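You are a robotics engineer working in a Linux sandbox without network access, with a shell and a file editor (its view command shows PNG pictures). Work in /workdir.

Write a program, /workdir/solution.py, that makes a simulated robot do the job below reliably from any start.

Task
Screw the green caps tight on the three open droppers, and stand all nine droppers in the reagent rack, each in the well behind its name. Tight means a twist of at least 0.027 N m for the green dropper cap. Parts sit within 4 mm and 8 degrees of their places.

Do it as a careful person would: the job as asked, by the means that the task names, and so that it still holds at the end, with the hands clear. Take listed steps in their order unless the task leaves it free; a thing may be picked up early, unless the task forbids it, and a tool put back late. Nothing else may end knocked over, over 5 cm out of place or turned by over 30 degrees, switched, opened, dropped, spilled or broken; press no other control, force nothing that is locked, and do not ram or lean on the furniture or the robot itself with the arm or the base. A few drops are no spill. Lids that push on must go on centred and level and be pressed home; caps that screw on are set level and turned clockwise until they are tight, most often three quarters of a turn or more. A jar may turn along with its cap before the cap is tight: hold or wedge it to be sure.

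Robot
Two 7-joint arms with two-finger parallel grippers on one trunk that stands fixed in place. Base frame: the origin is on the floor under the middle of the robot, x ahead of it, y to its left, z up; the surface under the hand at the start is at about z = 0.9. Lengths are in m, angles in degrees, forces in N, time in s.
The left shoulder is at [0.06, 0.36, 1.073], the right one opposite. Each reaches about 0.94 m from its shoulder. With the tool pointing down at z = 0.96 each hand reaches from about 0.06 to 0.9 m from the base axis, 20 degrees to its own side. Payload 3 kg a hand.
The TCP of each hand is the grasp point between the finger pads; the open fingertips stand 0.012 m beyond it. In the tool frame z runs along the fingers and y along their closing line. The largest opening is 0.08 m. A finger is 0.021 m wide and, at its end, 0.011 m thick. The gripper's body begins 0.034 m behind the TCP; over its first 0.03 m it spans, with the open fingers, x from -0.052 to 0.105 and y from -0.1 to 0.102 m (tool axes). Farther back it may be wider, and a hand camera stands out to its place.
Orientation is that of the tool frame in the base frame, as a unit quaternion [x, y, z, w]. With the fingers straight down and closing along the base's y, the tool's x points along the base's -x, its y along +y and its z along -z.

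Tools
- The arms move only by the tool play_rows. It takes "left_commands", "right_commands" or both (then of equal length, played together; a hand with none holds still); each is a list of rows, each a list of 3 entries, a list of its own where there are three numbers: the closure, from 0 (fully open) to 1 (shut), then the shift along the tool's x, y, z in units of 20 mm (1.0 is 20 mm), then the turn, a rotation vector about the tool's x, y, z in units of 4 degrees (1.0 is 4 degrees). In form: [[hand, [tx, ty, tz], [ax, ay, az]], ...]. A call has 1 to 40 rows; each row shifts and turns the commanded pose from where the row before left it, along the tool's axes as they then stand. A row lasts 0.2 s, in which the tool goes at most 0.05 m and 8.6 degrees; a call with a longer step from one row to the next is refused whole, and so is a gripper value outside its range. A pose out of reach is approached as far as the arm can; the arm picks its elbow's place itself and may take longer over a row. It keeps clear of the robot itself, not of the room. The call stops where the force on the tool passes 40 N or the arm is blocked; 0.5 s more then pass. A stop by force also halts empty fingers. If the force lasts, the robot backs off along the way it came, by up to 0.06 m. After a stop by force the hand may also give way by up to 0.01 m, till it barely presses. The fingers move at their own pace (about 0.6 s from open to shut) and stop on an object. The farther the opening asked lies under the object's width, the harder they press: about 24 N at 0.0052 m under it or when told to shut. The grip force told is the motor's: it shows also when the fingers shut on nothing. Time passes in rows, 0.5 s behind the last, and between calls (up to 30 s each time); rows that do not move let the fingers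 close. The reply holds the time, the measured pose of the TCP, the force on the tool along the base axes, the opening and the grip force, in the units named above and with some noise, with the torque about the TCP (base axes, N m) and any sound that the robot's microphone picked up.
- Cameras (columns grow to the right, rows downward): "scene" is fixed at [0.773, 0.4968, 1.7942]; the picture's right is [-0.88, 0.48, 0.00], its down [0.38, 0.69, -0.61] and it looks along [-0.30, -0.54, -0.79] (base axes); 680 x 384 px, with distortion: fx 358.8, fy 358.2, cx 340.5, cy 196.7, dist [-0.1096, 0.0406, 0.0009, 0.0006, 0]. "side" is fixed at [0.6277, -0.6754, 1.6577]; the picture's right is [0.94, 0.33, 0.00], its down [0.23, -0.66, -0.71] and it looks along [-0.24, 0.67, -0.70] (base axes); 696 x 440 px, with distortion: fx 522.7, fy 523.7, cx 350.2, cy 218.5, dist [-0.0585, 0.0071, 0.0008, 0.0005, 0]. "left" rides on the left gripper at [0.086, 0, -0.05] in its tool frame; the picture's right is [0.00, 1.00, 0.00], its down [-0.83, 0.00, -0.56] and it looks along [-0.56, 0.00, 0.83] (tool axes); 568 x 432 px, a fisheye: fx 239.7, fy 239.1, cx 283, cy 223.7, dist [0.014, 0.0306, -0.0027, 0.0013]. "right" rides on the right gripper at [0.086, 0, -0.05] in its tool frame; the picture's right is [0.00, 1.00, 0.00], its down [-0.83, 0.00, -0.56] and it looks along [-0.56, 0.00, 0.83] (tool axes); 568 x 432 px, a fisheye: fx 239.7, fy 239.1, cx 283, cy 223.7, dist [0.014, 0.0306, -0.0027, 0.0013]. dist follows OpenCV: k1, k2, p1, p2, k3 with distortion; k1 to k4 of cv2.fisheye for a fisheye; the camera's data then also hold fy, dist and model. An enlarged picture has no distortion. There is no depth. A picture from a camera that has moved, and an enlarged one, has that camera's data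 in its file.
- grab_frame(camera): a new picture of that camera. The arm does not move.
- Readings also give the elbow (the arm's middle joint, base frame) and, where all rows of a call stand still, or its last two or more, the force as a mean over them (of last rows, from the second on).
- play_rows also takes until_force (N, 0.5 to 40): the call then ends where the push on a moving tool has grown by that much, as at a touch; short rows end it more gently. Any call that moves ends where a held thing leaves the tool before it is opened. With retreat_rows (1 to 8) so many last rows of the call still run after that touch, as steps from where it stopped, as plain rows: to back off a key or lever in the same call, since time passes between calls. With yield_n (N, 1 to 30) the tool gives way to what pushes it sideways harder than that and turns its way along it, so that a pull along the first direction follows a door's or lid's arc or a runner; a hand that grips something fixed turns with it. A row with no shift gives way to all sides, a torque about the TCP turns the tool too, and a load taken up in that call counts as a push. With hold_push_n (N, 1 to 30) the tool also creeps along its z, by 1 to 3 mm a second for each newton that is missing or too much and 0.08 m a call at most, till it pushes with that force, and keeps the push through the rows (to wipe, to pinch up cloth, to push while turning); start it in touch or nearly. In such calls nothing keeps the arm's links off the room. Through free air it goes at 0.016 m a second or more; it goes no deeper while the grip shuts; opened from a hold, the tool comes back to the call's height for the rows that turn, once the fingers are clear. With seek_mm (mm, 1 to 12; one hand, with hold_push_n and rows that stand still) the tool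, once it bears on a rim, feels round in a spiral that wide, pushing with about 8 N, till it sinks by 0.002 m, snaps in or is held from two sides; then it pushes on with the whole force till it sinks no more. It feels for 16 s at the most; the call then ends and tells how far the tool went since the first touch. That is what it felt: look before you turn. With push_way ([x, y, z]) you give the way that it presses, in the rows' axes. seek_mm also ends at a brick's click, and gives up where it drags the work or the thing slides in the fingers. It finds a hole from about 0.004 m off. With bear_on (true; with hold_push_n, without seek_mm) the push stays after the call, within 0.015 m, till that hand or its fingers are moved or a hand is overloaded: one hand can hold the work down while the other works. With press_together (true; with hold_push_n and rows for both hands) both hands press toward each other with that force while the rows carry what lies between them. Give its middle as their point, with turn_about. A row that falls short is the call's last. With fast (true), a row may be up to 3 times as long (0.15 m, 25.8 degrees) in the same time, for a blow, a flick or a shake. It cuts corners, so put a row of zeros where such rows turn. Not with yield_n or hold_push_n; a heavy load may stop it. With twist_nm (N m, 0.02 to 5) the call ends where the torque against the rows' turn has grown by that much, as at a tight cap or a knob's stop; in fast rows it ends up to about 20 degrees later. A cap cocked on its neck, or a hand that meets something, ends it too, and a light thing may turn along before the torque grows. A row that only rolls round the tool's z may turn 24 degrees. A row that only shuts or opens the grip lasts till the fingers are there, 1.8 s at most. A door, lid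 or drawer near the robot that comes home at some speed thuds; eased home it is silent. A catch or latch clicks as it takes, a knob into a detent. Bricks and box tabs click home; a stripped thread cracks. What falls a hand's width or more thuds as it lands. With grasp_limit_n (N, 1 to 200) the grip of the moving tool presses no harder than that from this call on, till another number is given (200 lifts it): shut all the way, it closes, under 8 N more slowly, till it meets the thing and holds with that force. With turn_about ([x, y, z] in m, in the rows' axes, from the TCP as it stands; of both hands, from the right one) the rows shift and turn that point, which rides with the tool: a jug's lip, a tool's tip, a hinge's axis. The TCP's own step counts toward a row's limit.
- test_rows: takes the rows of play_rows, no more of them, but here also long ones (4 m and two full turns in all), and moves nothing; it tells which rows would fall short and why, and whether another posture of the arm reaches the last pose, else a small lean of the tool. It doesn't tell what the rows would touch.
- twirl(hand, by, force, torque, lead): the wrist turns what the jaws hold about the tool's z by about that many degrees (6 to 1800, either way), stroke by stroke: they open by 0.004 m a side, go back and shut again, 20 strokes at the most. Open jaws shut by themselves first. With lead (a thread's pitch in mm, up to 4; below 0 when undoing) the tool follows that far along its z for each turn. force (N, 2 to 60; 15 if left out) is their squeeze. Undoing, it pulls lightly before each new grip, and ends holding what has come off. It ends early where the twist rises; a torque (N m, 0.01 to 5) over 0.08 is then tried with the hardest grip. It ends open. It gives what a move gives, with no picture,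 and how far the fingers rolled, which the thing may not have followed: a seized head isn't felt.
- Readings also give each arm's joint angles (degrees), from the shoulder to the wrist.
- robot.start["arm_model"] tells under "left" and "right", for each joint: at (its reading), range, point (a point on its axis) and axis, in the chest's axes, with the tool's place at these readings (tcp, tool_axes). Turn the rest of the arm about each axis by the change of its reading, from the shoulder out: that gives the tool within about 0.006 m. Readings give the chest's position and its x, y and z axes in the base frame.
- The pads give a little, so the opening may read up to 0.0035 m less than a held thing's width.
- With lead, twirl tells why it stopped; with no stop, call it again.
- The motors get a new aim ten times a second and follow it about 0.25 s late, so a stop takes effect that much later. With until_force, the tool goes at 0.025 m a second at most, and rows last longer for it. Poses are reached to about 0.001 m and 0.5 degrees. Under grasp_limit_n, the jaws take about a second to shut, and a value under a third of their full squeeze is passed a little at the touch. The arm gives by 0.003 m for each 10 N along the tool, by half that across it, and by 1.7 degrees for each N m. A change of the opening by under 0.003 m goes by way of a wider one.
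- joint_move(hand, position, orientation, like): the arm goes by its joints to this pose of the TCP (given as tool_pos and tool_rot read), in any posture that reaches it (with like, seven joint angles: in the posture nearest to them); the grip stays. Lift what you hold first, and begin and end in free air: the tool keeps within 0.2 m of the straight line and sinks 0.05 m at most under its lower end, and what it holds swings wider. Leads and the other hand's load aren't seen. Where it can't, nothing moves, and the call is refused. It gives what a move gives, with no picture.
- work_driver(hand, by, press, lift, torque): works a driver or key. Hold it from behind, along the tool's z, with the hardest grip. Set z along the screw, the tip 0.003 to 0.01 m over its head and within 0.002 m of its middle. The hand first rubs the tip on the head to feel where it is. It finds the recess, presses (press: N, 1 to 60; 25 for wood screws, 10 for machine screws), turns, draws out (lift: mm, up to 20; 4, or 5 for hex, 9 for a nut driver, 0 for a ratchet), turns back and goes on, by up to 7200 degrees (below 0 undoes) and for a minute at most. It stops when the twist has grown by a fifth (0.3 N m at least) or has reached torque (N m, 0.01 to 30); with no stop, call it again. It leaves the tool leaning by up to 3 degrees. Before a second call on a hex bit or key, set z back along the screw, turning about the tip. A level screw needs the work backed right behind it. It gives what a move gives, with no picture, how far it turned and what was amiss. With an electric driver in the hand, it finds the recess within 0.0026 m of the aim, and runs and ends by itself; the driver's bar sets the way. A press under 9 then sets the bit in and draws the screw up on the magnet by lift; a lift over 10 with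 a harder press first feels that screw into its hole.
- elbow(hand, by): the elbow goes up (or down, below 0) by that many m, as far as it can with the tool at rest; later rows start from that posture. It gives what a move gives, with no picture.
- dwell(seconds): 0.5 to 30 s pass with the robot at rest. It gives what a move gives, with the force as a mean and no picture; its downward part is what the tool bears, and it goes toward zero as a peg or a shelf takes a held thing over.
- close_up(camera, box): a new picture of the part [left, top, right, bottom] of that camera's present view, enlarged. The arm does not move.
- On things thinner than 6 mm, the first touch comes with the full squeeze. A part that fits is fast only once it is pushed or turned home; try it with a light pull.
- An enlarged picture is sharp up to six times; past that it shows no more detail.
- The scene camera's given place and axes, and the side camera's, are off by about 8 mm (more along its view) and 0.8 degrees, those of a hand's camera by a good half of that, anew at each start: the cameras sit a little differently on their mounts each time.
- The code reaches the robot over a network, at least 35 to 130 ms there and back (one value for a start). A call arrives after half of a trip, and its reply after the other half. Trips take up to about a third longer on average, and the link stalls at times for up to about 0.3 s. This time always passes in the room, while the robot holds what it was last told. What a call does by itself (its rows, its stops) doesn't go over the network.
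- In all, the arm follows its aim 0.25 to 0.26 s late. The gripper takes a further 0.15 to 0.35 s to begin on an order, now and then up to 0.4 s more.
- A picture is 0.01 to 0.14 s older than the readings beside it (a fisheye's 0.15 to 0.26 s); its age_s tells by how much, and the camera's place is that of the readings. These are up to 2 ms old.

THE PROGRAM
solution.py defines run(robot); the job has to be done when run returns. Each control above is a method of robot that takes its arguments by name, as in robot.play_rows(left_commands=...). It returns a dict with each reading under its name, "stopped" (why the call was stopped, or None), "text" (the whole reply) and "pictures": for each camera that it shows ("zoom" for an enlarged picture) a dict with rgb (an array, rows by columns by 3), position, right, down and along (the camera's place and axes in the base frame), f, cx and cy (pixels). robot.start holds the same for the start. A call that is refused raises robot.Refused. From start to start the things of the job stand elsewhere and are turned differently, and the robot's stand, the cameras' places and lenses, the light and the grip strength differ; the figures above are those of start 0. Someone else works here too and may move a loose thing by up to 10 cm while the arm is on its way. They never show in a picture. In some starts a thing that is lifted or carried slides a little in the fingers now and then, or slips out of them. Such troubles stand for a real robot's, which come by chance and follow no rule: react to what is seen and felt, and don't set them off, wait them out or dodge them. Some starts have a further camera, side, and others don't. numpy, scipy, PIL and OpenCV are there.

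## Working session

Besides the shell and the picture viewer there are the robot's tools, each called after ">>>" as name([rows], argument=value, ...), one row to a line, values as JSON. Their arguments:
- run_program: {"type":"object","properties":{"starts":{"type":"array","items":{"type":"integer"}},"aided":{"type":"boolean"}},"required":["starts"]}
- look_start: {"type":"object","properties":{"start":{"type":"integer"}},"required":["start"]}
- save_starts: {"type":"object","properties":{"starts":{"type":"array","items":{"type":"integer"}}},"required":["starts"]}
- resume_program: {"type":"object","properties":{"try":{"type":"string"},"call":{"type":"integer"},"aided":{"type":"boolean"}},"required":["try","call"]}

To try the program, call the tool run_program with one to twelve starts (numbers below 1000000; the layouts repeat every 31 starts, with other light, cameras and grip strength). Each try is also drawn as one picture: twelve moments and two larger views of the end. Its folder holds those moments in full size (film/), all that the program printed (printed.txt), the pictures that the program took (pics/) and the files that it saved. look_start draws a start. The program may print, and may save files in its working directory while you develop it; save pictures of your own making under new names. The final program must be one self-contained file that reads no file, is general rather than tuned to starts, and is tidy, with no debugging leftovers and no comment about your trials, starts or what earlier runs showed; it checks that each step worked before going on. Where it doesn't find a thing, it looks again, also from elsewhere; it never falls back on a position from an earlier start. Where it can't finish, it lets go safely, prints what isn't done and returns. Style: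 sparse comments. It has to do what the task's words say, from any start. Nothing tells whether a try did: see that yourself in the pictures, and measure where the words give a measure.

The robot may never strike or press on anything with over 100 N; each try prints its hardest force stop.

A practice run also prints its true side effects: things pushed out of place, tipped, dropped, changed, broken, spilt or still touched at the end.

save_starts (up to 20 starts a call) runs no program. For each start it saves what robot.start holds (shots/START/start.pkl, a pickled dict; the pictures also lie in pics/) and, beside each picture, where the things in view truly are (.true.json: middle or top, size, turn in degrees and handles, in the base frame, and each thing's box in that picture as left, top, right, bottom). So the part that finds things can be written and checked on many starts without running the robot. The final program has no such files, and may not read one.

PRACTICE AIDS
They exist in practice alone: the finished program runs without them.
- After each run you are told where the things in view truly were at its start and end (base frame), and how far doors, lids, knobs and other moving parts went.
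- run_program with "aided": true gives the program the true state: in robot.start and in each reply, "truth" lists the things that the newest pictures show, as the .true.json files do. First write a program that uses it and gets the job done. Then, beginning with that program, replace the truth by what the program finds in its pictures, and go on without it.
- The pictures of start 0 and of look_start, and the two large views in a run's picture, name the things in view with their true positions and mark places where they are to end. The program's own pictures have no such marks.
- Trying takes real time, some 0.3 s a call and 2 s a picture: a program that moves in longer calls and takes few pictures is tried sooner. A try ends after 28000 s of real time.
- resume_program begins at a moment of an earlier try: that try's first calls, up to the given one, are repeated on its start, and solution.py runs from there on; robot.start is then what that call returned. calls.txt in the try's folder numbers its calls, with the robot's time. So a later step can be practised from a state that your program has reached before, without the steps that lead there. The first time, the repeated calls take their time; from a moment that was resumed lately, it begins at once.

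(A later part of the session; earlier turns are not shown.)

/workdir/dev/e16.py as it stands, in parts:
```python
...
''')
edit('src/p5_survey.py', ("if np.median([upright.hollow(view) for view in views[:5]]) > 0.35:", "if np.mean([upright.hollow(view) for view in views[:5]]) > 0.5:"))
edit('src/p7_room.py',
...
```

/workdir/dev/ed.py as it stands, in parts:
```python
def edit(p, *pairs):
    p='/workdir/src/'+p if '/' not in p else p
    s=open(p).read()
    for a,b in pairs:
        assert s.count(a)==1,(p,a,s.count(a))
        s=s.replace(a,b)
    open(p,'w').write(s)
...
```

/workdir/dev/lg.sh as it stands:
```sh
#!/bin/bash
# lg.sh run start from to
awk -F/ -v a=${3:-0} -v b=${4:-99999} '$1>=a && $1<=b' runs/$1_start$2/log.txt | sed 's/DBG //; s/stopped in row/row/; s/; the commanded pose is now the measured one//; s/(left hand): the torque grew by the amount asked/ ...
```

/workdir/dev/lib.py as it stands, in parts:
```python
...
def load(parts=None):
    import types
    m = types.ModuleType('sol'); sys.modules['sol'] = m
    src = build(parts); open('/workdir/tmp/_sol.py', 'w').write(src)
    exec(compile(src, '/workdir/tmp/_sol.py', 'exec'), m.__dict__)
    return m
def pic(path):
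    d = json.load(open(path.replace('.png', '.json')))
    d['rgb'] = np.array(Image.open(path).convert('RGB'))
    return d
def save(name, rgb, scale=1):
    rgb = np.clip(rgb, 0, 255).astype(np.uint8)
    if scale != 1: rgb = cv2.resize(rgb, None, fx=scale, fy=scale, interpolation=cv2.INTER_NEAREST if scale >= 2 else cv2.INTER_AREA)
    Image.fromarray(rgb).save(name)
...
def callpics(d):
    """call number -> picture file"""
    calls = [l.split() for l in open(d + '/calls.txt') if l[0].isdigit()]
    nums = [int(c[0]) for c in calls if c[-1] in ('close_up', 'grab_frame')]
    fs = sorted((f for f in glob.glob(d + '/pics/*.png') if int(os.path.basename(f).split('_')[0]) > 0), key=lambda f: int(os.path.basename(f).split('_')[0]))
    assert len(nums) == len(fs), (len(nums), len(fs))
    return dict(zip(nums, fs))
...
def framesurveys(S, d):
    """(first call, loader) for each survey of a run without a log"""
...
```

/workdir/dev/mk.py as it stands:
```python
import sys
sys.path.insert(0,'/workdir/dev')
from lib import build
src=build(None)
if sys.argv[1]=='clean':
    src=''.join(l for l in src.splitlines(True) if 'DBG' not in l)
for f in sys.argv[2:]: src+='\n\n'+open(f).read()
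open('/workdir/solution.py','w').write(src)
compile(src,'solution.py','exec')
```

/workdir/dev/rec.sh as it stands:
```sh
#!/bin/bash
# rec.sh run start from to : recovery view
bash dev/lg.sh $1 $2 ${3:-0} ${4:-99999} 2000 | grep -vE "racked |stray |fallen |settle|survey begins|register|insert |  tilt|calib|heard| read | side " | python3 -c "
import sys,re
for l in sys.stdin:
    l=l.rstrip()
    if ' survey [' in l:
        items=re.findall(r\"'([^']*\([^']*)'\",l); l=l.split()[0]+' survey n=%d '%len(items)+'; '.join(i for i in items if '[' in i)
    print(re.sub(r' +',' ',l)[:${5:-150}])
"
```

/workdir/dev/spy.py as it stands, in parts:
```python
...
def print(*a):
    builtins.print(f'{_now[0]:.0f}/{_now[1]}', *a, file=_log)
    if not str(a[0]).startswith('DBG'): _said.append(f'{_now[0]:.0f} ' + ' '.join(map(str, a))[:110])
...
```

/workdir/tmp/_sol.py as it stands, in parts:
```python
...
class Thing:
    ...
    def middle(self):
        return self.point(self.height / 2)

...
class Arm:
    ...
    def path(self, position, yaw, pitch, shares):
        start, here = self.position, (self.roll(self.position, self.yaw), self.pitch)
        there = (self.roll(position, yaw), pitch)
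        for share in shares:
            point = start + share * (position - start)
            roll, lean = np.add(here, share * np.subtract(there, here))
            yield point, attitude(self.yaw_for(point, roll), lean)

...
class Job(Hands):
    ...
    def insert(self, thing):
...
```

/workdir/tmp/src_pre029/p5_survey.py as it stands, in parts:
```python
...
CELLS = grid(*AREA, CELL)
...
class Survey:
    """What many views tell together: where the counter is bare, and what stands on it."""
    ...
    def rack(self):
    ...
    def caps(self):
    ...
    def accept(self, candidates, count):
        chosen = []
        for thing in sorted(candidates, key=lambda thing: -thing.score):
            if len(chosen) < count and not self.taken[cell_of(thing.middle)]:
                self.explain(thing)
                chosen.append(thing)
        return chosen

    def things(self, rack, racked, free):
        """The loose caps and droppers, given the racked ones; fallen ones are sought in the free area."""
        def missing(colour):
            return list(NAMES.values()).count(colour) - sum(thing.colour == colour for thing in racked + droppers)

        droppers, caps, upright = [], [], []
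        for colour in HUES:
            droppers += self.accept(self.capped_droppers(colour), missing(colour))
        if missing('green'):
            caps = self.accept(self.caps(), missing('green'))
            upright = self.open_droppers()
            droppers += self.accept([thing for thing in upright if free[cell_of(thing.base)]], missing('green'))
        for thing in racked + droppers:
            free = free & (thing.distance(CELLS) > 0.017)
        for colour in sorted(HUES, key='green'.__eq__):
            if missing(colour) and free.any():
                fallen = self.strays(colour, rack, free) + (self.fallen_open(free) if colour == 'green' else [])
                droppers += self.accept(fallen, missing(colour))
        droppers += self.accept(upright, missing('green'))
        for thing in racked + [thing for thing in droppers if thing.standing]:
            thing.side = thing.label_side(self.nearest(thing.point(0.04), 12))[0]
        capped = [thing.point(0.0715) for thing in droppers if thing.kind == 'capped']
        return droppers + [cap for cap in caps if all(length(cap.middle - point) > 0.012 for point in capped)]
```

>>> run_program(starts=[107,112,106,110,56,58], aided=true)

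```text
start 107: the program ran to its end; ended at 874 s after 454 calls; force stops 0; side effects: none; picture: runs/029_start107/film.png
truly, at the start (base frame, m): thiosulfate dropper middle [0.568, 0.447, 0.94], turned -93.0 degrees; alkalinity dye dropper middle [0.702, 0.28, 0.941], turned -70.0 degrees; acid titrant dropper middle [0.69, 0.2, 0.941], turned -85.0 degrees; dpd buffer dropper middle [0.754, -0.003, 0.94], turned -110.0 degrees; dpd dye dropper middle [0.655, -0.071, 0.94], turned -92.0 degrees; phenol red dropper middle [0.699, 0.081, 0.94], turned -78.0 degrees; calcium buffer dropper middle [0.766, 0.057, 0.94], turned -82.0 degrees; calcium dye dropper middle [0.704, 0.018, 0.94], turned -78.0 degrees; edta titrant dropper middle [0.674, -0.147, 0.94], turned -83.0 degrees; green dropper cap middle [0.861, 0.33, 0.913], turned -169.0 degrees; green dropper cap middle [0.801, 0.256, 0.913], turned -69.0 degrees; green dropper cap middle [0.76, 0.101, 0.913], turned 87.0 degrees; blue dropper cap middle [0.674, -0.147, 0.971], turned -83.0 degrees; yellow dropper cap middle [0.655, -0.071, 0.971], turned -92.0 degrees; photometer vial middle [0.59, -0.17, 0.936], turned -90.0 degrees; photometer vial middle [0.58, -0.24, 0.936], turned -90.0 degrees
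truly, at the end (base frame, m): thiosulfate dropper middle [0.568, 0.447, 0.94], turned -93.0 degrees; alkalinity dye dropper middle [0.701, 0.281, 0.941], turned -70.0 degrees; acid titrant dropper middle [0.688, 0.201, 0.941], turned -85.0 degrees; dpd buffer dropper middle [0.754, -0.003, 0.94], turned -110.0 degrees; dpd dye dropper middle [0.655, -0.071, 0.94], turned -92.0 degrees; phenol red dropper middle [0.699, 0.081, 0.94], turned -78.0 degrees; calcium buffer dropper middle [0.766, 0.057, 0.94], turned -82.0 degrees; calcium dye dropper middle [0.704, 0.018, 0.94], turned -78.0 degrees; edta titrant dropper middle [0.674, -0.147, 0.94], turned -83.0 degrees; green dropper cap middle [0.861, 0.33, 0.913], turned -169.0 degrees; green dropper cap middle [0.497, 0.168, 0.913], turned -100.0 degrees; green dropper cap middle [0.573, 0.264, 0.914], turned 164.0 degrees; spare paper towel middle [0.39, -0.63, 0.9]; pH comparator middle [0.622, 0.544, 0.947], turned -82.0 degrees; sample cup middle [0.58, 0.7, 0.939], turned -90.0 degrees; tablet tub middle [0.61, -0.68, 0.93], turned -90.0 degrees
truly, parts that move: read button slides from 0 (shut) to 3 (open) mm: -0 at the start, -0 to -0 on the way, -0 at the end; power button slides from 0 (shut) to 3 (open) mm: -0 at the start, -0 to -0 on the way, -0 at the end; photometer lid turns from 0 (shut) to 88 (open) degrees: 0 at the start, 0 to 0 on the way, 0 at the end; zero button slides from 0 (shut) to 3 (open) mm: -0 at the start, -0 to -0 on the way, -0 at the end
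874 cap3 cap1 flip4 | real 1512 cpu 281

start 112: the program ran to its end; ended at 1180 s after 608 calls; force stops 0; side effects: none; picture: runs/029_start112/film.png
truly, at the start (base frame, m): thiosulfate dropper middle [0.693, 0.3, 0.941], turned -179.0 degrees; alkalinity dye dropper middle [0.702, 0.23, 0.941], turned -70.0 degrees; acid titrant dropper middle [0.69, 0.15, 0.941], turned -85.0 degrees; dpd buffer dropper middle [0.699, -0.143, 0.94], turned -110.0 degrees; dpd dye dropper middle [0.647, -0.072, 0.94], turned -146.0 degrees; phenol red dropper middle [0.702, 0.066, 0.94], turned 149.0 degrees; calcium buffer dropper middle [0.733, 0.001, 0.94], turned -123.0 degrees; calcium dye dropper middle [0.755, -0.069, 0.94], turned -86.0 degrees; edta titrant dropper middle [0.768, -0.154, 0.94], turned -93.0 degrees; green dropper cap middle [0.866, 0.228, 0.913], turned -88.0 degrees; green dropper cap middle [0.79, 0.209, 0.913], turned -114.0 degrees; green dropper cap middle [0.83, 0.017, 0.913], turned 47.0 degrees; photometer vial middle [0.59, -0.22, 0.936], turned -90.0 degrees; reagent rack middle [0.418, -0.21, 0.915], turned -90.0 degrees; photometer vial middle [0.58, -0.29, 0.936], turned -90.0 degrees; paper towel middle [0.645, 0.23, 0.9]
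truly, at the end (base frame, m): thiosulfate dropper middle [0.693, 0.3, 0.941], turned -179.0 degrees; alkalinity dye dropper middle [0.702, 0.23, 0.941], turned -70.0 degrees; acid titrant dropper middle [0.69, 0.15, 0.941], turned -85.0 degrees; dpd buffer dropper middle [0.461, 0.14, 0.94], turned -79.0 degrees; dpd dye dropper middle [0.647, -0.072, 0.94], turned -146.0 degrees; phenol red dropper middle [0.702, 0.066, 0.94], turned 149.0 degrees; calcium buffer dropper middle [0.423, 0.06, 0.94], turned -102.0 degrees; calcium dye dropper middle [0.423, 0.222, 0.94], turned -48.0 degrees; edta titrant dropper middle [0.768, -0.154, 0.94], turned -93.0 degrees; green dropper cap middle [0.81, 0.218, 0.913], turned -90.0 degrees; green dropper cap middle [0.79, 0.209, 0.913], turned -114.0 degrees; green dropper cap middle [0.574, 0.255, 0.914], turned 67.0 degrees; spare paper towel middle [0.39, -0.68, 0.9]; sample cup middle [0.58, 0.65, 0.939], turned -90.0 degrees; pH comparator middle [0.622, 0.494, 0.947], turned -82.0 degrees; pool sample bottle cap middle [0.72, 0.63, 1.023], turned -84.0 degrees
truly, parts that move: power button slides from 0 (shut) to 3 (open) mm: -0 at the start, -0 to -0 on the way, -0 at the end; zero button slides from 0 (shut) to 3 (open) mm: -0 at the start, -0 to -0 on the way, -0 at the end; photometer lid turns from 0 (shut) to 88 (open) degrees: 0 at the start, 0 to 0 on the way, 0 at the end; read button slides from 0 (shut) to 3 (open) mm: -0 at the start, -0 to -0 on the way, -0 at the end
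1180 capX cap1 flip4 | real 2150 cpu 434

start 106: the program ran to its end; ended at 640 s after 326 calls; force stops 0; side effects: none; picture: runs/029_start106/film.png
truly, at the start (base frame, m): thiosulfate dropper middle [0.786, 0.178, 0.94], turned -86.0 degrees; alkalinity dye dropper middle [0.701, 0.23, 0.941], turned -82.0 degrees; acid titrant dropper middle [0.691, 0.132, 0.941], turned 133.0 degrees; dpd buffer dropper middle [0.677, 0.034, 0.94], turned -49.0 degrees; dpd dye dropper middle [0.686, -0.133, 0.94], turned -51.0 degrees; phenol red dropper middle [0.618, -0.073, 0.94], turned -76.0 degrees; calcium buffer dropper middle [0.766, 0.008, 0.94], turned -83.0 degrees; calcium dye dropper middle [0.772, -0.041, 0.94], turned 53.0 degrees; edta titrant dropper middle [0.802, -0.181, 0.94], turned 171.0 degrees; green dropper cap middle [0.854, 0.268, 0.913], turned -66.0 degrees; green dropper cap middle [0.839, 0.174, 0.913], turned 108.0 degrees; green dropper cap middle [0.831, 0.102, 0.913], turned -80.0 degrees; yellow dropper cap middle [0.686, -0.133, 0.971], turned -51.0 degrees; red dropper cap middle [0.618, -0.073, 0.971], turned -76.0 degrees; photometer vial middle [0.59, -0.22, 0.936], turned -90.0 degrees; blue dropper cap middle [0.802, -0.181, 0.971], turned 171.0 degrees
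truly, at the end (base frame, m): thiosulfate dropper middle [0.786, 0.178, 0.94], turned -86.0 degrees; alkalinity dye dropper middle [0.701, 0.23, 0.941], turned -82.0 degrees; acid titrant dropper middle [0.691, 0.132, 0.941], turned 133.0 degrees; dpd buffer dropper middle [0.677, 0.034, 0.94], turned -49.0 degrees; dpd dye dropper middle [0.686, -0.133, 0.94], turned -51.0 degrees; phenol red dropper middle [0.618, -0.073, 0.94], turned -76.0 degrees; calcium buffer dropper middle [0.766, 0.008, 0.94], turned -83.0 degrees; calcium dye dropper middle [0.772, -0.041, 0.94], turned 53.0 degrees; edta titrant dropper middle [0.802, -0.181, 0.94], turned 171.0 degrees; green dropper cap middle [0.672, 0.207, 0.914], turned -73.0 degrees; green dropper cap middle [0.839, 0.174, 0.913], turned 108.0 degrees; green dropper cap middle [0.472, 0.139, 0.913], turned 108.0 degrees; spare paper towel middle [0.39, -0.68, 0.9]; sample cup middle [0.58, 0.65, 0.939], turned -90.0 degrees; pH comparator middle [0.622, 0.494, 0.947], turned -82.0 degrees; pool sample bottle cap middle [0.72, 0.63, 1.023], turned -84.0 degrees
truly, parts that move: power button slides from 0 (shut) to 3 (open) mm: -0 at the start, -0 to -0 on the way, -0 at the end; zero button slides from 0 (shut) to 3 (open) mm: -0 at the start, -0 to -0 on the way, -0 at the end; read button slides from 0 (shut) to 3 (open) mm: -0 at the start, -0 to -0 on the way, -0 at the end; photometer lid turns from 0 (shut) to 88 (open) degrees: 0 at the start, 0 to 0 on the way, 0 at the end
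640 cap1 cap1 flip4 | real 1117 cpu 219

start 110: the program ran to its end; ended at 976 s after 485 calls; force stops 0; side effects: none; picture: runs/029_start110/film.png
truly, at the start (base frame, m): thiosulfate dropper middle [0.64, 0.21, 0.941], turned -102.0 degrees; alkalinity dye dropper middle [0.652, 0.13, 0.941], turned -70.0 degrees; acid titrant dropper middle [0.623, 0.033, 0.941], turned -23.0 degrees; dpd buffer dropper middle [0.527, -0.239, 0.94], turned -101.0 degrees; dpd dye dropper middle [0.59, -0.162, 0.94], turned -113.0 degrees; phenol red dropper middle [0.664, -0.053, 0.94], turned -99.0 degrees; calcium buffer dropper middle [0.684, -0.153, 0.94], turned -90.0 degrees; calcium dye dropper middle [0.621, -0.214, 0.94], turned -71.0 degrees; edta titrant dropper middle [0.74, -0.115, 0.94], turned -73.0 degrees; green dropper cap middle [0.785, 0.211, 0.913], turned -96.0 degrees; green dropper cap middle [0.732, 0.14, 0.913], turned -70.0 degrees; green dropper cap middle [0.817, 0.083, 0.913], turned 140.0 degrees; yellow dropper cap middle [0.527, -0.239, 0.971], turned -101.0 degrees; blue dropper cap middle [0.621, -0.214, 0.971], turned -71.0 degrees; yellow dropper cap middle [0.59, -0.162, 0.971], turned -113.0 degrees; photometer vial middle [0.54, -0.32, 0.936], turned -90.0 degrees
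truly, at the end (base frame, m): thiosulfate dropper middle [0.64, 0.21, 0.941], turned -102.0 degrees; alkalinity dye dropper middle [0.399, 0.096, 0.94], turned -54.0 degrees; acid titrant dropper middle [0.627, 0.037, 0.941], turned -27.0 degrees; dpd buffer dropper middle [0.527, -0.239, 0.94], turned -101.0 degrees; dpd dye dropper middle [0.59, -0.162, 0.94], turned -113.0 degrees; phenol red dropper middle [0.664, -0.053, 0.94], turned -99.0 degrees; calcium buffer dropper middle [0.684, -0.153, 0.94], turned -90.0 degrees; calcium dye dropper middle [0.621, -0.214, 0.94], turned -71.0 degrees; edta titrant dropper middle [0.74, -0.115, 0.94], turned -73.0 degrees; green dropper cap middle [0.785, 0.211, 0.913], turned -96.0 degrees; green dropper cap middle [0.449, 0.252, 0.913], turned 112.0 degrees; green dropper cap middle [0.472, 0.14, 0.913], turned 135.0 degrees; sample cup middle [0.53, 0.55, 0.939], turned -90.0 degrees; pool sample bottle cap middle [0.67, 0.53, 1.023], turned -84.0 degrees; photometer vial middle [0.53, -0.39, 0.936], turned -90.0 degrees; spare paper towel middle [0.34, -0.78, 0.9]
truly, parts that move: photometer lid turns from 0 (shut) to 88 (open) degrees: 0 at the start, 0 to 0 on the way, 0 at the end; zero button slides from 0 (shut) to 3 (open) mm: -0 at the start, -0 to -0 on the way, -0 at the end; power button slides from 0 (shut) to 3 (open) mm: -0 at the start, -0 to -0 on the way, -0 at the end
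976 cap1 cap3 flip5 | real 1761 cpu 335

start 56: the program ran to its end; ended at 746 s after 377 calls; force stops 0; side effects: none; picture: runs/029_start56/film.png
truly, at the start (base frame, m): thiosulfate dropper middle [0.64, 0.26, 0.941], turned -102.0 degrees; alkalinity dye dropper middle [0.649, 0.16, 0.941], turned 39.0 degrees; acid titrant dropper middle [0.637, 0.097, 0.941], turned -87.0 degrees; dpd buffer dropper middle [0.703, -0.134, 0.94], turned 165.0 degrees; dpd dye dropper middle [0.52, -0.202, 0.94], turned -58.0 degrees; phenol red dropper middle [0.598, -0.001, 0.94], turned -106.0 degrees; calcium buffer dropper middle [0.693, 0.017, 0.94], turned -141.0 degrees; calcium dye dropper middle [0.615, -0.138, 0.94], turned -85.0 degrees; edta titrant dropper middle [0.746, -0.25, 0.94], turned -111.0 degrees; green dropper cap middle [0.801, 0.186, 0.913], turned -78.0 degrees; green dropper cap middle [0.793, 0.018, 0.913], turned -33.0 degrees; green dropper cap middle [0.763, 0.111, 0.913], turned -111.0 degrees; yellow dropper cap middle [0.52, -0.202, 0.971], turned -58.0 degrees; blue dropper cap middle [0.615, -0.138, 0.971], turned -85.0 degrees; photometer vial middle [0.54, -0.27, 0.936], turned -90.0 degrees; paper towel middle [0.595, 0.18, 0.9]
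truly, at the end (base frame, m): thiosulfate dropper middle [0.64, 0.26, 0.941], turned -102.0 degrees; alkalinity dye dropper middle [0.649, 0.16, 0.941], turned 39.0 degrees; acid titrant dropper middle [0.637, 0.097, 0.941], turned -87.0 degrees; dpd buffer dropper middle [0.703, -0.134, 0.94], turned 165.0 degrees; dpd dye dropper middle [0.52, -0.202, 0.94], turned -58.0 degrees; phenol red dropper middle [0.598, -0.001, 0.94], turned -106.0 degrees; calcium buffer dropper middle [0.693, 0.017, 0.94], turned -141.0 degrees; calcium dye dropper middle [0.615, -0.138, 0.94], turned -85.0 degrees; edta titrant dropper middle [0.746, -0.25, 0.94], turned -111.0 degrees; green dropper cap middle [0.801, 0.186, 0.913], turned -78.0 degrees; green dropper cap middle [0.793, 0.018, 0.913], turned -33.0 degrees; green dropper cap middle [0.46, 0.137, 0.913], turned 27.0 degrees; sample cup middle [0.53, 0.6, 0.939], turned -90.0 degrees; pool sample bottle cap middle [0.67, 0.58, 1.023], turned -84.0 degrees; spare paper towel middle [0.34, -0.73, 0.9]; pH comparator middle [0.572, 0.444, 0.947], turned -82.0 degrees
truly, parts that move: zero button slides from 0 (shut) to 3 (open) mm: -0 at the start, -0 to -0 on the way, -0 at the end; power button slides from 0 (shut) to 3 (open) mm: -0 at the start, -0 to -0 on the way, -0 at the end; photometer lid turns from 0 (shut) to 88 (open) degrees: 0 at the start, 0 to 0 on the way, 0 at the end
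746 cap1 cap2 flip4 | real 1376 cpu 250

start 58: the program ran to its end; ended at 302 s after 157 calls; force stops 0; side effects: none; picture: runs/029_start58/film.png
truly, at the start (base frame, m): thiosulfate dropper middle [0.61, 0.314, 0.94], turned -154.0 degrees; alkalinity dye dropper middle [0.721, 0.132, 0.941], turned 128.0 degrees; acid titrant dropper middle [0.693, 0.048, 0.941], turned -84.0 degrees; dpd buffer dropper middle [0.649, -0.071, 0.94], turned -48.0 degrees; dpd dye dropper middle [0.572, -0.168, 0.94], turned -92.0 degrees; phenol red dropper middle [0.742, -0.193, 0.94], turned -76.0 degrees; calcium buffer dropper middle [0.712, -0.057, 0.94], turned -125.0 degrees; calcium dye dropper middle [0.83, -0.261, 0.94], turned -4.0 degrees; edta titrant dropper middle [0.785, -0.313, 0.94], turned -136.0 degrees; green dropper cap middle [0.793, 0.229, 0.913], turned -102.0 degrees; green dropper cap middle [0.85, -0.037, 0.913], turned -98.0 degrees; green dropper cap middle [0.792, 0.108, 0.913], turned -66.0 degrees; yellow dropper cap middle [0.572, -0.168, 0.971], turned -92.0 degrees; pH comparator middle [0.622, 0.394, 0.947], turned -82.0 degrees; spa sample bottle cap middle [0.8, 0.41, 1.023], turned -84.0 degrees; photometer vial middle [0.59, -0.32, 0.936], turned -90.0 degrees
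truly, at the end (base frame, m): thiosulfate dropper middle [0.61, 0.314, 0.94], turned -154.0 degrees; alkalinity dye dropper middle [0.721, 0.132, 0.941], turned 128.0 degrees; acid titrant dropper middle [0.693, 0.048, 0.941], turned -84.0 degrees; dpd buffer dropper middle [0.649, -0.071, 0.94], turned -48.0 degrees; dpd dye dropper middle [0.572, -0.168, 0.94], turned -92.0 degrees; phenol red dropper middle [0.742, -0.193, 0.94], turned -76.0 degrees; calcium buffer dropper middle [0.712, -0.057, 0.94], turned -125.0 degrees; calcium dye dropper middle [0.83, -0.261, 0.94], turned -4.0 degrees; edta titrant dropper middle [0.785, -0.313, 0.94], turned -136.0 degrees; green dropper cap middle [0.72, 0.21, 0.914], turned -103.0 degrees; green dropper cap middle [0.85, -0.037, 0.913], turned -98.0 degrees; green dropper cap middle [0.461, 0.14, 0.913], turned -70.0 degrees; sample cup middle [0.58, 0.55, 0.939], turned -90.0 degrees; spare paper towel middle [0.39, -0.78, 0.9]; reagent rack middle [0.418, -0.31, 0.915], turned -90.0 degrees; photometer vial middle [0.58, -0.39, 0.936], turned -90.0 degrees
truly, parts that move: zero button slides from 0 (shut) to 3 (open) mm: -0 at the start, -0 to -0 on the way, -0 at the end; photometer lid turns from 0 (shut) to 88 (open) degrees: 0 at the start, 0 to 0 on the way, 0 at the end; power button slides from 0 (shut) to 3 (open) mm: -0 at the start, -0 to -0 on the way, -0 at the end
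302 cap1 cap1 flip1 | real 607 cpu 124
```

```bash
cd /workdir; bash dev/rec.sh 029 112 0 760 190 | head -120; grep -m3 "DBG survey \[" runs/029_start112/log.txt | cut -c1-900
```

```text
42/31 survey n=12 
42/31 grasp g.cap at (0.867, 0.228) left 7.5 10.0 0.018 0.0 0.008 [0. 0. 1.] [ -7. -19.]
79/35 inspect g.cap at (0.866, 0.229) [-1. 0.8 0. ] 0.56 1.0
84/39 width 0.0201 [ 0.8 -0.4 -0. ]
84/39 placing g.cap at (0.866, 0.228) [0.46 0.14 0.997] -15.0 10 0 0.016
93/42 INJECTED DROP g.cap at (0.866, 0.228) 0.19
131/74 survey n=11 
131/74 Looking again: nothing to be seen or got at.
188/104 survey n=11 
188/104 Looking again: nothing to be seen or got at.
238/134 survey n=11 
238/134 Looking again: nothing to be seen or got at.
291/164 survey n=11 
291/164 Looking again: nothing to be seen or got at.
342/194 survey n=11 
342/194 Looking again: nothing to be seen or got at.
402/224 survey n=11 
402/224 Looking again: nothing to be seen or got at.
460/254 survey n=11 
460/254 Looking again: nothing to be seen or got at.
515/284 survey n=11 
515/284 Looking again: nothing to be seen or got at.
572/314 survey n=11 
572/314 Looking again: nothing to be seen or got at.
572/314 RESULT cap FAILED 9 478
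572/314 grasp g.cap at (0.830, 0.016) right -150.0 -30.0 0.024 0.0 -0.035 [0. 0. 1.] [ -7. -18.]
601/318 inspect g.cap at (0.830, 0.016) [-0.3 -0.3 0. ] 0.5 1.0
606/321 setup the right hand was stopped on its way down
650/355 survey n=11 
650/355 RESULT cap ok 1 42
650/355 grasp g.cap at (0.830, 0.016) left -180.0 -20.0 0.024 0.0 -0.033 [0. 0. 1.] [ -8. -18.]
682/359 inspect g.cap at (0.830, 0.016) [-0.4 -0.1 0. ] 0.48 1.0
691/364 width 0.0203 [ 0.2 -0.4 -0.6]
691/364 placing g.cap at (0.830, 0.016) [0.46 0.14 0.9 ] -180.0 -20 0 0.016
699/367 INJECTED DROP g.cap at (0.830, 0.016) 0.0
741/400 survey n=11 g.cap at (0.790, -0.057) 0.64 [0.31 0.95 0. ]
42/31 DBG survey [] ['yellow capped dropper at (0.699, -0.143) 0.55', 'yellow capped dropper at (0.647, -0.073) 0.52', 'blue capped dropper at (0.768, -0.154) 0.58', 'blue capped dropper at (0.756, -0.070) 0.53', 'blue capped dropper at (0.733, 0.000) 0.52', 'red capped dropper at (0.702, 0.066) 0.58', 'green open dropper at (0.703, 0.230) 0.70', 'green open dropper at (0.691, 0.149) 0.50', 'green open dropper at (0.694, 0.300) 0.50', 'green cap at (0.790, 0.209) 0.71', 'green cap at (0.830, 0.016) 0.70', 'green cap at (0.867, 0.228) 0.70']
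131/74 DBG survey [] ['yellow capped dropper at (0.699, -0.144) 0.54', 'yellow capped dropper at (0.647, -0.073) 0.51', 'blue capped dropper at (0.768, -0.155) 0.57', 'blue capped dropper at (0.756, -0.069) 0.53', 'blue capped dropper at (0.733, 0.001) 0.53', 'red capped dropper at (0.702, 0.066) 0.59', 'green open dropper at (0.702, 0.230) 0.69', 'green open dropper at (0.693, 0.301) 0.52', 'green open dropper at (0.691, 0.149) 0.47', 'green cap at (0.830, 0.016) 0.71', 'green cap at (0.790, 0.208) 0.67']
188/104 DBG survey [] ['yellow capped dropper at (0.699, -0.144) 0.55', 'yellow capped dropper at (0.647, -0.073) 0.52', 'blue capped dropper at (0.768, -0.154) 0.56', 'blue capped dropper at (0.733, 0.000) 0.52', 'blue capped dropper at (0.756, -0.070) 0.52', 'red capped dropper at (0.702, 0.065) 0.57', 'green open dropper at (0.702, 0.230) 0.73', 'green open dropper at (0.691, 0.149) 0.51', 'green open dropper at (0.693, 0.301) 0.49', 'green cap at (0.830, 0.016) 0.70', 'green cap at (0.811, 0.217) 0.64']
```

```bash
cd /workdir; export MALLOC_TRIM_THRESHOLD_=2000000000 MALLOC_MMAP_THRESHOLD_=2000000000; sed -n 312,326p runs/029_start112/calls.txt | cut -c1-200; cat dev/sheet.py; bash dev/lg.sh 029 112 570 612 | grep -v "survey \["; cat > dev/t65.py <<'E'
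import sys; sys.path.insert(0,'/workdir/dev')
from lib import *
d='/workdir/runs/029_start112'
P=callpics(d)
cs=[c for c in P if 295<=c<=320]
print([(c,os.path.basename(P[c])) for c in cs])
ims=[cv2.resize(pic(P[c])['rgb'],(568,432)) for c in (cs[4],cs[7],cs[8],cs[-1])]
save('tmp/a.png',np.vstack([np.hstack(ims[:2]),np.hstack(ims[2:])]))
E
python3 dev/t65.py
```

```text
312 568.1 s play_rows
313 570.0 s joint_move
314 572.5 s joint_move
315 597.7 s play_rows
316 599.7 s play_rows
317 601.3 s play_rows
318 601.3 s close_up
319 604.2 s play_rows
320 605.3 s play_rows
321 606.4 s play_rows
322 607.2 s play_rows
323 609.2 s play_rows
324 611.9 s play_rows
325 616.2 s play_rows
326 619.8 s play_rows
import sys; sys.path.insert(0,'/workdir/dev')
from lib import *
d='/workdir/runs/%s_start%s'%(sys.argv[1],sys.argv[2]); t0,t1=float(sys.argv[3]),float(sys.argv[4])
P=callpics(d); T={int(l.split()[0]):float(l.split()[1]) for l in open(d+'/calls.txt') if l[0].isdigit()}
tiles=[]; last=-99
for c,f in sorted(P.items()):
    if not t0<=T[c]<=t1: continue
    if 'zoom' not in f:
        if T[c]-last>20: print(c,T[c],'frame')
        last=T[c]; continue
    p=pic(f); im=cv2.resize(p['rgb'],(208,208),interpolation=cv2.INTER_AREA)
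    pos,al=np.array(p['position']),np.array(p['along']); hit=pos+al*(0.912-pos[2])/al[2]
    cv2.putText(im,f'{c} {T[c]:.0f}s',(2,14),0,0.5,(255,255,0),1)
    print(c,T[c],os.path.basename(f),pos.round(3),hit[:2].round(3))
    tiles.append(im)
n=6
tiles+= [np.zeros_like(tiles[0])]*(-len(tiles)%n)
save('/workdir/tmp/sheet.png',np.vstack([np.hstack(tiles[i:i+n]) for i in range(0,len(tiles),n)]))
572/314 Looking again: nothing to be seen or got at.
572/314 RESULT cap FAILED 9 478
572/314 grasp g.cap at (0.830, 0.016) right -150.0 -30.0 0.024 0.0 -0.035 [0. 0. 1.] [ -7. -18.]
601/318 inspect g.cap at (0.830, 0.016) [-0.3 -0.3  0. ] 0.5 1.0
606/321 setup the right hand was stopped on its way down
607/322 survey begins 10
[(295, '329_left.png'), (296, '330_right.png'), (298, '332_left.png'), (299, '333_right.png'), (301, '335_left.png'), (302, '336_right.png'), (304, '338_left.png'), (305, '339_right.png'), (307, '341_left.png'), (308, '342_right.png'), (310, '344_left.png'), (311, '345_right.png'), (318, '353_zoom.png')]
```

View /workdir/tmp/a.png

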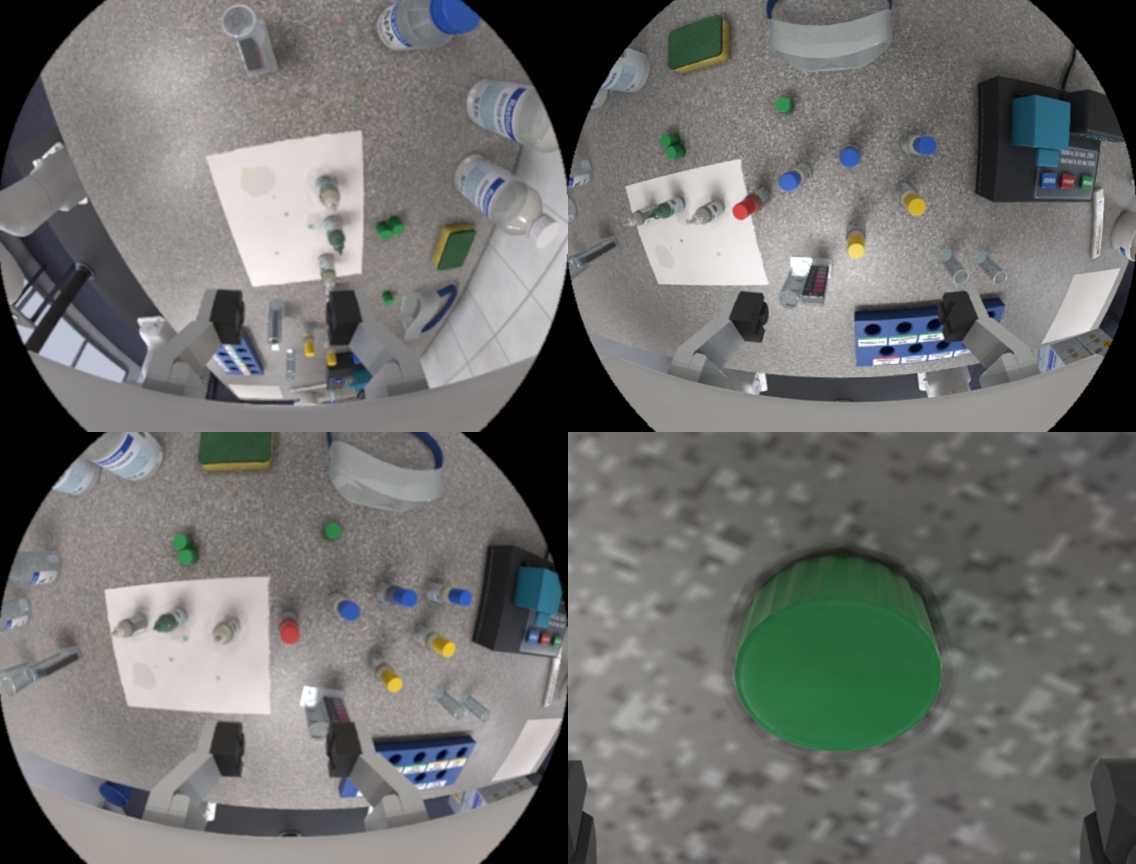

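```bash
cd /workdir; export MALLOC_TRIM_THRESHOLD_=2000000000 MALLOC_MMAP_THRESHOLD_=2000000000; python3 - <<'E'
import sys; sys.path.insert(0,'dev')
from ed import edit
edit('p5_survey.py',("""            caps = self.accept(self.caps(), missing('green'))
""","""            # Caps that touch look like one at first.
            for _ in range(2):
                caps += self.accept(self.caps(), missing('green') - len(caps))
"""))
E
cat > dev/t66.py <<'E'
import sys; sys.path.insert(0,'/workdir/dev')
from lib import *
S=load(); P=print; S.print=lambda *a:None
d='/workdir/runs/029_start112'
for k,(c,f) in enumerate(framesurveys(S,d)):
    if k not in (0,1,2,3,4,5,6,10,11,12): continue
    sv=S.Survey(f()); rack=sv.rack()
    th=sv.things(rack,[],np.zeros(S.CELLS.shape[:2],bool))
    P(k,c,[(t.middle[:2].round(4).tolist(),round(float(t.score),2),t.axis.round(2).tolist()) for t in th if t.kind=='cap'],flush=True)
E
python3 dev/t66.py
```

```text
0 3 [([0.7905, 0.2087], 0.71, [0.0, 0.0, 1.0]), ([0.8303, 0.0162], 0.7, [0.0, 0.0, 1.0]), ([0.867, 0.2278], 0.7, [0.0, 0.0, 1.0])]
1 47 [([0.8304, 0.0161], 0.71, [0.0, 0.0, 1.0]), ([0.7902, 0.2085], 0.67, [0.0, 0.0, 1.0]), ([0.8108, 0.217], 0.66, [0.0, 0.0, 1.0])]
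2 76 [([0.8303, 0.0159], 0.7, [0.0, 0.0, 1.0]), ([0.8107, 0.2172], 0.64, [0.0, 0.0, 1.0]), ([0.7902, 0.2087], 0.65, [0.0, 0.0, 1.0])]
3 106 [([0.8304, 0.0162], 0.71, [0.0, 0.0, 1.0]), ([0.7902, 0.2085], 0.67, [0.0, 0.0, 1.0]), ([0.8107, 0.2169], 0.66, [0.0, 0.0, 1.0])]
4 136 [([0.8302, 0.0161], 0.72, [0.0, 0.0, 1.0]), ([0.8106, 0.217], 0.65, [0.0, 0.0, 1.0]), ([0.7902, 0.2087], 0.67, [0.0, 0.0, 1.0])]
5 166 [([0.8303, 0.0161], 0.69, [0.0, 0.0, 1.0]), ([0.8108, 0.2171], 0.64, [0.0, 0.0, 1.0]), ([0.7902, 0.2087], 0.66, [0.0, 0.0, 1.0])]
6 196 [([0.8304, 0.0163], 0.72, [0.0, 0.0, 1.0]), ([0.7903, 0.2086], 0.66, [0.0, 0.0, 1.0]), ([0.8108, 0.2168], 0.64, [0.0, 0.0, 1.0])]
10 327 [([0.8305, 0.0162], 0.69, [0.0, 0.0, 1.0]), ([0.8107, 0.2168], 0.65, [0.0, 0.0, 1.0]), ([0.7903, 0.2086], 0.67, [0.0, 0.0, 1.0])]
11 372 [([0.8104, 0.217], 0.65, [0.0, 0.0, 1.0]), ([0.7897, -0.0574], 0.64, [0.31, 0.95, 0.0]), ([0.7901, 0.2086], 0.67, [0.0, 0.0, 1.0])]
12 477 [([0.5753, 0.2127], 0.88, [-0.0, -0.0, -1.0]), ([0.811, 0.2169], 0.65, [0.0, 0.0, 1.0]), ([0.7905, 0.2088], 0.66, [0.0, 0.0, 1.0])]
```

```bash
cd /workdir; python3 dev/mk.py clean; cat src/p1* src/p2* src/p3* | grep -v DBG; awk 'length>130' solution.py | wc -l; awk 'length>125' solution.py | wc -l; python3 -m pyflakes solution.py 2>&1 | head; grep -n "#" solution.py; wc -l solution.py
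```

```text
def length(v):
    return np.sqrt(np.einsum('...i,...i', v, v))


def unit(v):
    return v / (length(v)[..., None] + 1e-12)


def at(xy, z):
    return np.array([xy[0], xy[1], z], float)


def heading(degrees):
    return np.array([np.cos(np.radians(degrees)), np.sin(np.radians(degrees))])


def bearing(v):
    return np.degrees(np.arctan2(v[1], v[0]))


def wrap(degrees):
    return (degrees + 180.0) % 360.0 - 180.0


def grid(low, high, step):
    xs, ys = (np.arange(a, b + step / 2, step) for a, b in zip(low, high))
    return np.stack(np.meshgrid(xs, ys, indexing='ij'), -1)


def lifted(xy, z):
    return np.concatenate([xy, np.broadcast_to(z, xy.shape[:-1])[..., None]], -1)


def grey(rgb):
    return rgb @ np.full(3, 1 / 3, np.float32)


def blur(image, sigma):
    return cv2.GaussianBlur(image.astype(np.float32), (0, 0), sigma)


def band_pass(image, fine, coarse):
    return blur(image, fine) - blur(image, coarse)


def pick(image, pixels):
    count = pixels.size // 2
    padded = np.zeros((-(-count // 512) * 512, 2), np.float32)
    padded[:count] = pixels.reshape(-1, 2)
    values = cv2.remap(image, padded.reshape(-1, 512, 2), None, cv2.INTER_LINEAR)
    return values.reshape(len(padded), -1)[:count].reshape(pixels.shape[:-1] + image.shape[2:])


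class View:
    """A hand camera's picture. `mount` corrects its given pose: own shift, own turn, base-frame offset."""

    def __init__(self, picture, mount=np.zeros(9)):
        self.picture = picture
        self.rgb = np.asarray(picture['rgb'])
        self.focal = np.array([picture['f'], picture.get('fy', picture['f'])])
        self.centre = np.array([picture['cx'], picture['cy']]) - 0.5
        self.fisheye = picture['dist'] if picture.get('model') == 'fisheye' else None
        self.place(mount)

    def place(self, mount):
        given = np.array([self.picture[k] for k in ('right', 'down', 'along')], float).T
        given = Rotation.from_matrix(given).as_matrix()
        self.eye = self.picture['position'] + given @ mount[:3] - mount[6:]
        self.axes = given @ Rotation.from_rotvec(mount[3:6]).as_matrix()

    def _bend(self, angle):
        k, a2 = self.fisheye, angle * angle
        return angle * (1 + a2 * (k[0] + a2 * (k[1] + a2 * (k[2] + a2 * k[3]))))

    def project(self, points):
        local = (np.asarray(points, float) - self.eye) @ self.axes
        if self.fisheye is None:
            return local[..., :2] / np.maximum(local[..., 2:], 1e-6) * self.focal + self.centre
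        radius = length(local[..., :2])[..., None] + 1e-12
        angle = np.minimum(np.arctan2(radius, local[..., 2:]), 1.6)
        return local[..., :2] / radius * self._bend(angle) * self.focal + self.centre

    def rays(self, pixels):
        flat = (np.asarray(pixels, float) - self.centre) / self.focal
        if self.fisheye is None:
            return unit(lifted(flat, 1.0)) @ self.axes.T
        radius = length(flat) + 1e-12
        table = np.linspace(0, 1.6, 800)
        angle = np.interp(radius, self._bend(table), table)
        return lifted(flat * (np.sin(angle) / radius)[..., None], np.cos(angle)) @ self.axes.T

    def on_level(self, pixels, z):
        rays = self.rays(pixels)
        return self.eye + rays * (z - self.eye[2]) / rays[..., 2:]

    def sample(self, image, points):
        return pick(image, self.project(points))

    def shows(self, points):
        """Which points lie in the picture, clear of its rim and of the gripper."""
        pixels = self.project(points)
        flat = (pixels - self.centre) / self.focal
        inside = np.minimum(*np.moveaxis(np.minimum(pixels - 2, np.array(self.rgb.shape[1::-1]) - 3 - pixels), -1, 0)) > 0
        if self.fisheye is None:
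            return inside & ((np.asarray(points) - self.eye) @ self.axes[:, 2] > 0)
        return inside & (length(flat) < 1.13) & (flat[..., 1] < 0.25)


AREA = (np.array([0.22, -0.60]), np.array([1.0, 0.62]))


def peak_offset(scores, index):
    """Sub-cell place of a maximum."""
    place = np.array(index, float)
    for axis, step in enumerate(np.eye(scores.ndim, dtype=int)):
        if 0 < index[axis] < scores.shape[axis] - 1:
            low, mid, high = (scores[tuple(index + k * step)] for k in (-1, 0, 1))
            if 2 * mid - low - high > 1e-9:
                place[axis] += (high - low) / (2 * (2 * mid - low - high))
    return place


def summit(scores):
    return np.array(np.unravel_index(np.argmax(scores), scores.shape))


def counter_matches(views, search):
    """Pixels of two views that show the same spot of the counter's pattern."""
    cells = lifted(grid(*AREA, 0.001), TABLE)
    half, plans = 16, []
    for view in views:
        seen = view.shows(cells) & (length(cells[..., :2] - view.eye[:2]) < 0.27)
        size = 2 * (half + search) + 1
        seen = cv2.erode(seen.astype(np.uint8), np.ones((size, size), np.uint8), borderValue=0)
        pattern = band_pass(np.log(view.sample(grey(view.rgb), cells) + 10), 0.8, 2.5)
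        plans.append((np.clip(pattern, -0.08, 0.08), seen[::30, ::30] > 0))
    matches = []
    for a, (first, seen_a) in enumerate(plans):
        for b, (second, seen_b) in enumerate(plans[:a]):
            spots, wide = [], half + search
            for i, j in np.argwhere(seen_a & seen_b) * 30:
                scores = cv2.matchTemplate(second[i - wide:i + wide + 1, j - wide:j + wide + 1],
                                           first[i - half:i + half + 1, j - half:j + half + 1],
                                           cv2.TM_CCOEFF_NORMED)
                best = summit(scores)
                if scores.max() > 0.45 and (scores > 0.7 * scores.max()).sum() < 16 and max(abs(best - search)) < search:
                    spots.append([cells[i, j], cells[i, j] + at(peak_offset(scores, best) - search, 0) * 0.001])
            if spots:
                spots = np.array(spots)
                matches.append((views[a], views[a].project(spots[:, 0]), views[b], views[b].project(spots[:, 1])))
    return matches


def calibrate(views, tools):
    """Finds how the camera really sits, so that its views of the counter agree. `tools` are the tool's poses."""
    terms = np.vstack([np.hstack([np.eye(3)[:, :2], axes]) for _, axes in tools])
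    offsets = np.concatenate([view.picture['position'] - tool[0] for view, tool in zip(views, tools)])
    offset = at(np.linalg.lstsq(terms, offsets, rcond=None)[0], 0)
    mount = np.zeros(6)

    def misfit(trial):
        for view in views:
            view.place(np.r_[trial, offset])
        gaps = [(a.on_level(p, TABLE) - b.on_level(q, TABLE))[:, :2].ravel() for a, p, b, q in matches]
        return np.concatenate(gaps + [trial * np.repeat([0.03, 0.01], 3)]) * 1000

    for search in (24, 4):
        matches = counter_matches(views, search)
        if sum(len(match[1]) for match in matches) < 30:
            raise Trouble('too little of the counter is to be seen')
        for scale in (2.0, 0.3):
            mount = least_squares(misfit, mount, loss='cauchy', f_scale=scale, x_scale=0.005).x
        gaps = misfit(mount)
    if np.median(abs(gaps)) > 0.6:
        raise Trouble('the views of the counter do not agree')
    return np.r_[mount, offset]


def outline(view, shape, bases, axes):
    """Short strokes along the edges that a round thing shows to the view, for each of its poses."""
    to_eye = view.eye - bases
    height = (to_eye * axes).sum(1, keepdims=True)
    distance = length(to_eye - height * axes)[:, None] + 1e-9
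    front = (to_eye - height * axes) / distance
    along = np.linspace(0, 1, 12)
    strokes = []
    for kind, *numbers in shape:
        if kind == 'side':
            r0, h0, r1, h1 = numbers
            radii, heights = r0 + (r1 - r0) * along, h0 + (h1 - h0) * along
            angles = np.arccos(np.clip((radii + (r1 - r0) / (h1 - h0) * (height - heights)) / distance, -1, 1))
            strokes += [(radii, heights, angles), (radii, heights, -angles)]
        else:
            # An end that faces the view shows its far edge against the ground.
            middle = np.pi * ({'top': 1, 'foot': -1, 'ring': 0}[kind] * (height - numbers[1]) > 0)
            strokes += [(numbers[0] + 0 * along, numbers[1] + 0 * along, middle + 0.75 * (along + part))
                        for part in (-1.5, -0.5, 0.5)]
    radii, heights, angles = (np.stack(part, -2).astype(np.float32) for part in zip(*strokes))
    local = np.stack(np.broadcast_arrays(radii * np.cos(angles), radii * np.sin(angles), heights), -1)
    return bases[:, None, None] + local @ np.stack([front, np.cross(axes, front), axes], 1)[:, None]


def edge_strength(view, strokes, sigma):
    """How sharply the picture changes across each stroke."""
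    pixels, size = view.project(strokes).astype(np.float32), np.array(view.rgb.shape[1::-1])
    low = np.clip([pixels[..., k].min() - 3 * sigma - 2 for k in (0, 1)], 0, size - 4).astype(int)
    high = np.clip([pixels[..., k].max() + 3 * sigma + 3 for k in (0, 1)], low + 4, size).astype(int)
    image = blur(np.log(view.rgb[low[1]:high[1], low[0]:high[0]] + np.float32(20)), sigma)
    right, down = (pick(cv2.Sobel(image, cv2.CV_32F, *order), pixels - low) for order in ((1, 0), (0, 1)))
    tangents = unit(np.gradient(pixels, axis=-2))[..., None, :, :]
    return length((tangents[..., 1] @ right - tangents[..., 0] @ down)[..., 0, :]) * 0.31 * sigma / strokes.shape[2]


def match(views, shape, bases, axes, step):
    """How well each pose fits the edges in the pictures, if poses lie `step` apart."""
    scores = np.zeros(len(bases))
    for view in views:
        sigma = max(1.0, 0.55 * step * view.focal[0] / length(bases.mean(0) + 0.03 * axes.mean(0) - view.eye))
        for first in range(0, len(bases), 1000):
            part = slice(first, first + 1000)
            scores[part] += np.sqrt(edge_strength(view, outline(view, shape, bases[part], axes[part]), sigma)).mean(1)
    return scores / len(views)


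def lattice(counts):
    return np.stack(np.meshgrid(*[np.arange(-n, n + 1) for n in counts]), -1).reshape(-1, len(counts))


def fit(views, shape, base, axis, shifts, tilts=(), middle=0.0):
    """Moves a shape onto the edges in the pictures, by at most these shifts and these tilts about the height `middle`."""
    freedoms = np.array([[*shift, 0, 0, 0] for shift in shifts] + [[0, 0, 0, *tilt] for tilt in tilts])
    lever = 0.7 * max(abs(stroke[2] - middle) for stroke in shape)
    step = 0.0007 if len(freedoms) < 3 else 0.0011
    counts = np.ceil((length(freedoms[:, :3]) + lever * length(freedoms[:, 3:])) / step).astype(int)
    freedoms = freedoms / counts[:, None]
    for _ in range(4):
        trials = lattice(counts) @ freedoms
        axes = Rotation.from_rotvec(trials[:, 3:]).apply(axis)
        bases = base + trials[:, :3] + middle * (axis - axes)
        scores = match(views, shape, bases, axes, step)
        base, axis = bases[np.argmax(scores)], axes[np.argmax(scores)]
        freedoms, step, counts = freedoms / 2.2, step / 2.2, np.full(len(counts), 3 if len(counts) < 3 else 2)
    return base, axis, scores.max()
0
7
python3.13: No module named pyflakes
215:            # An end that faces the view shows its far edge against the ground.
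326:    # shape, height, radius, height of the usual grip
623:        # Low fringes round the known things are their shadows.
626:        # Even colour stops the rays without being tall: so the sponge, dark things and the floor beyond the edge.
717:            # The caps are of a stronger blue than the rack's top, and lighter than its shady parts.
779:            # Caps that touch look like one at first.
1021:    # Margins and their merits. The clutter looks larger than it is, so a margin below zero may still do.
1077:# Where the left hand looks from (x, y, yaw, pitch); the right one's poses are mirrored.
1277:        # The closing fingers have centred it and set it square.
1322:        # The arm gives under its push; that is taken back first, so that the fingers don't drop.
1740 solution.py
```

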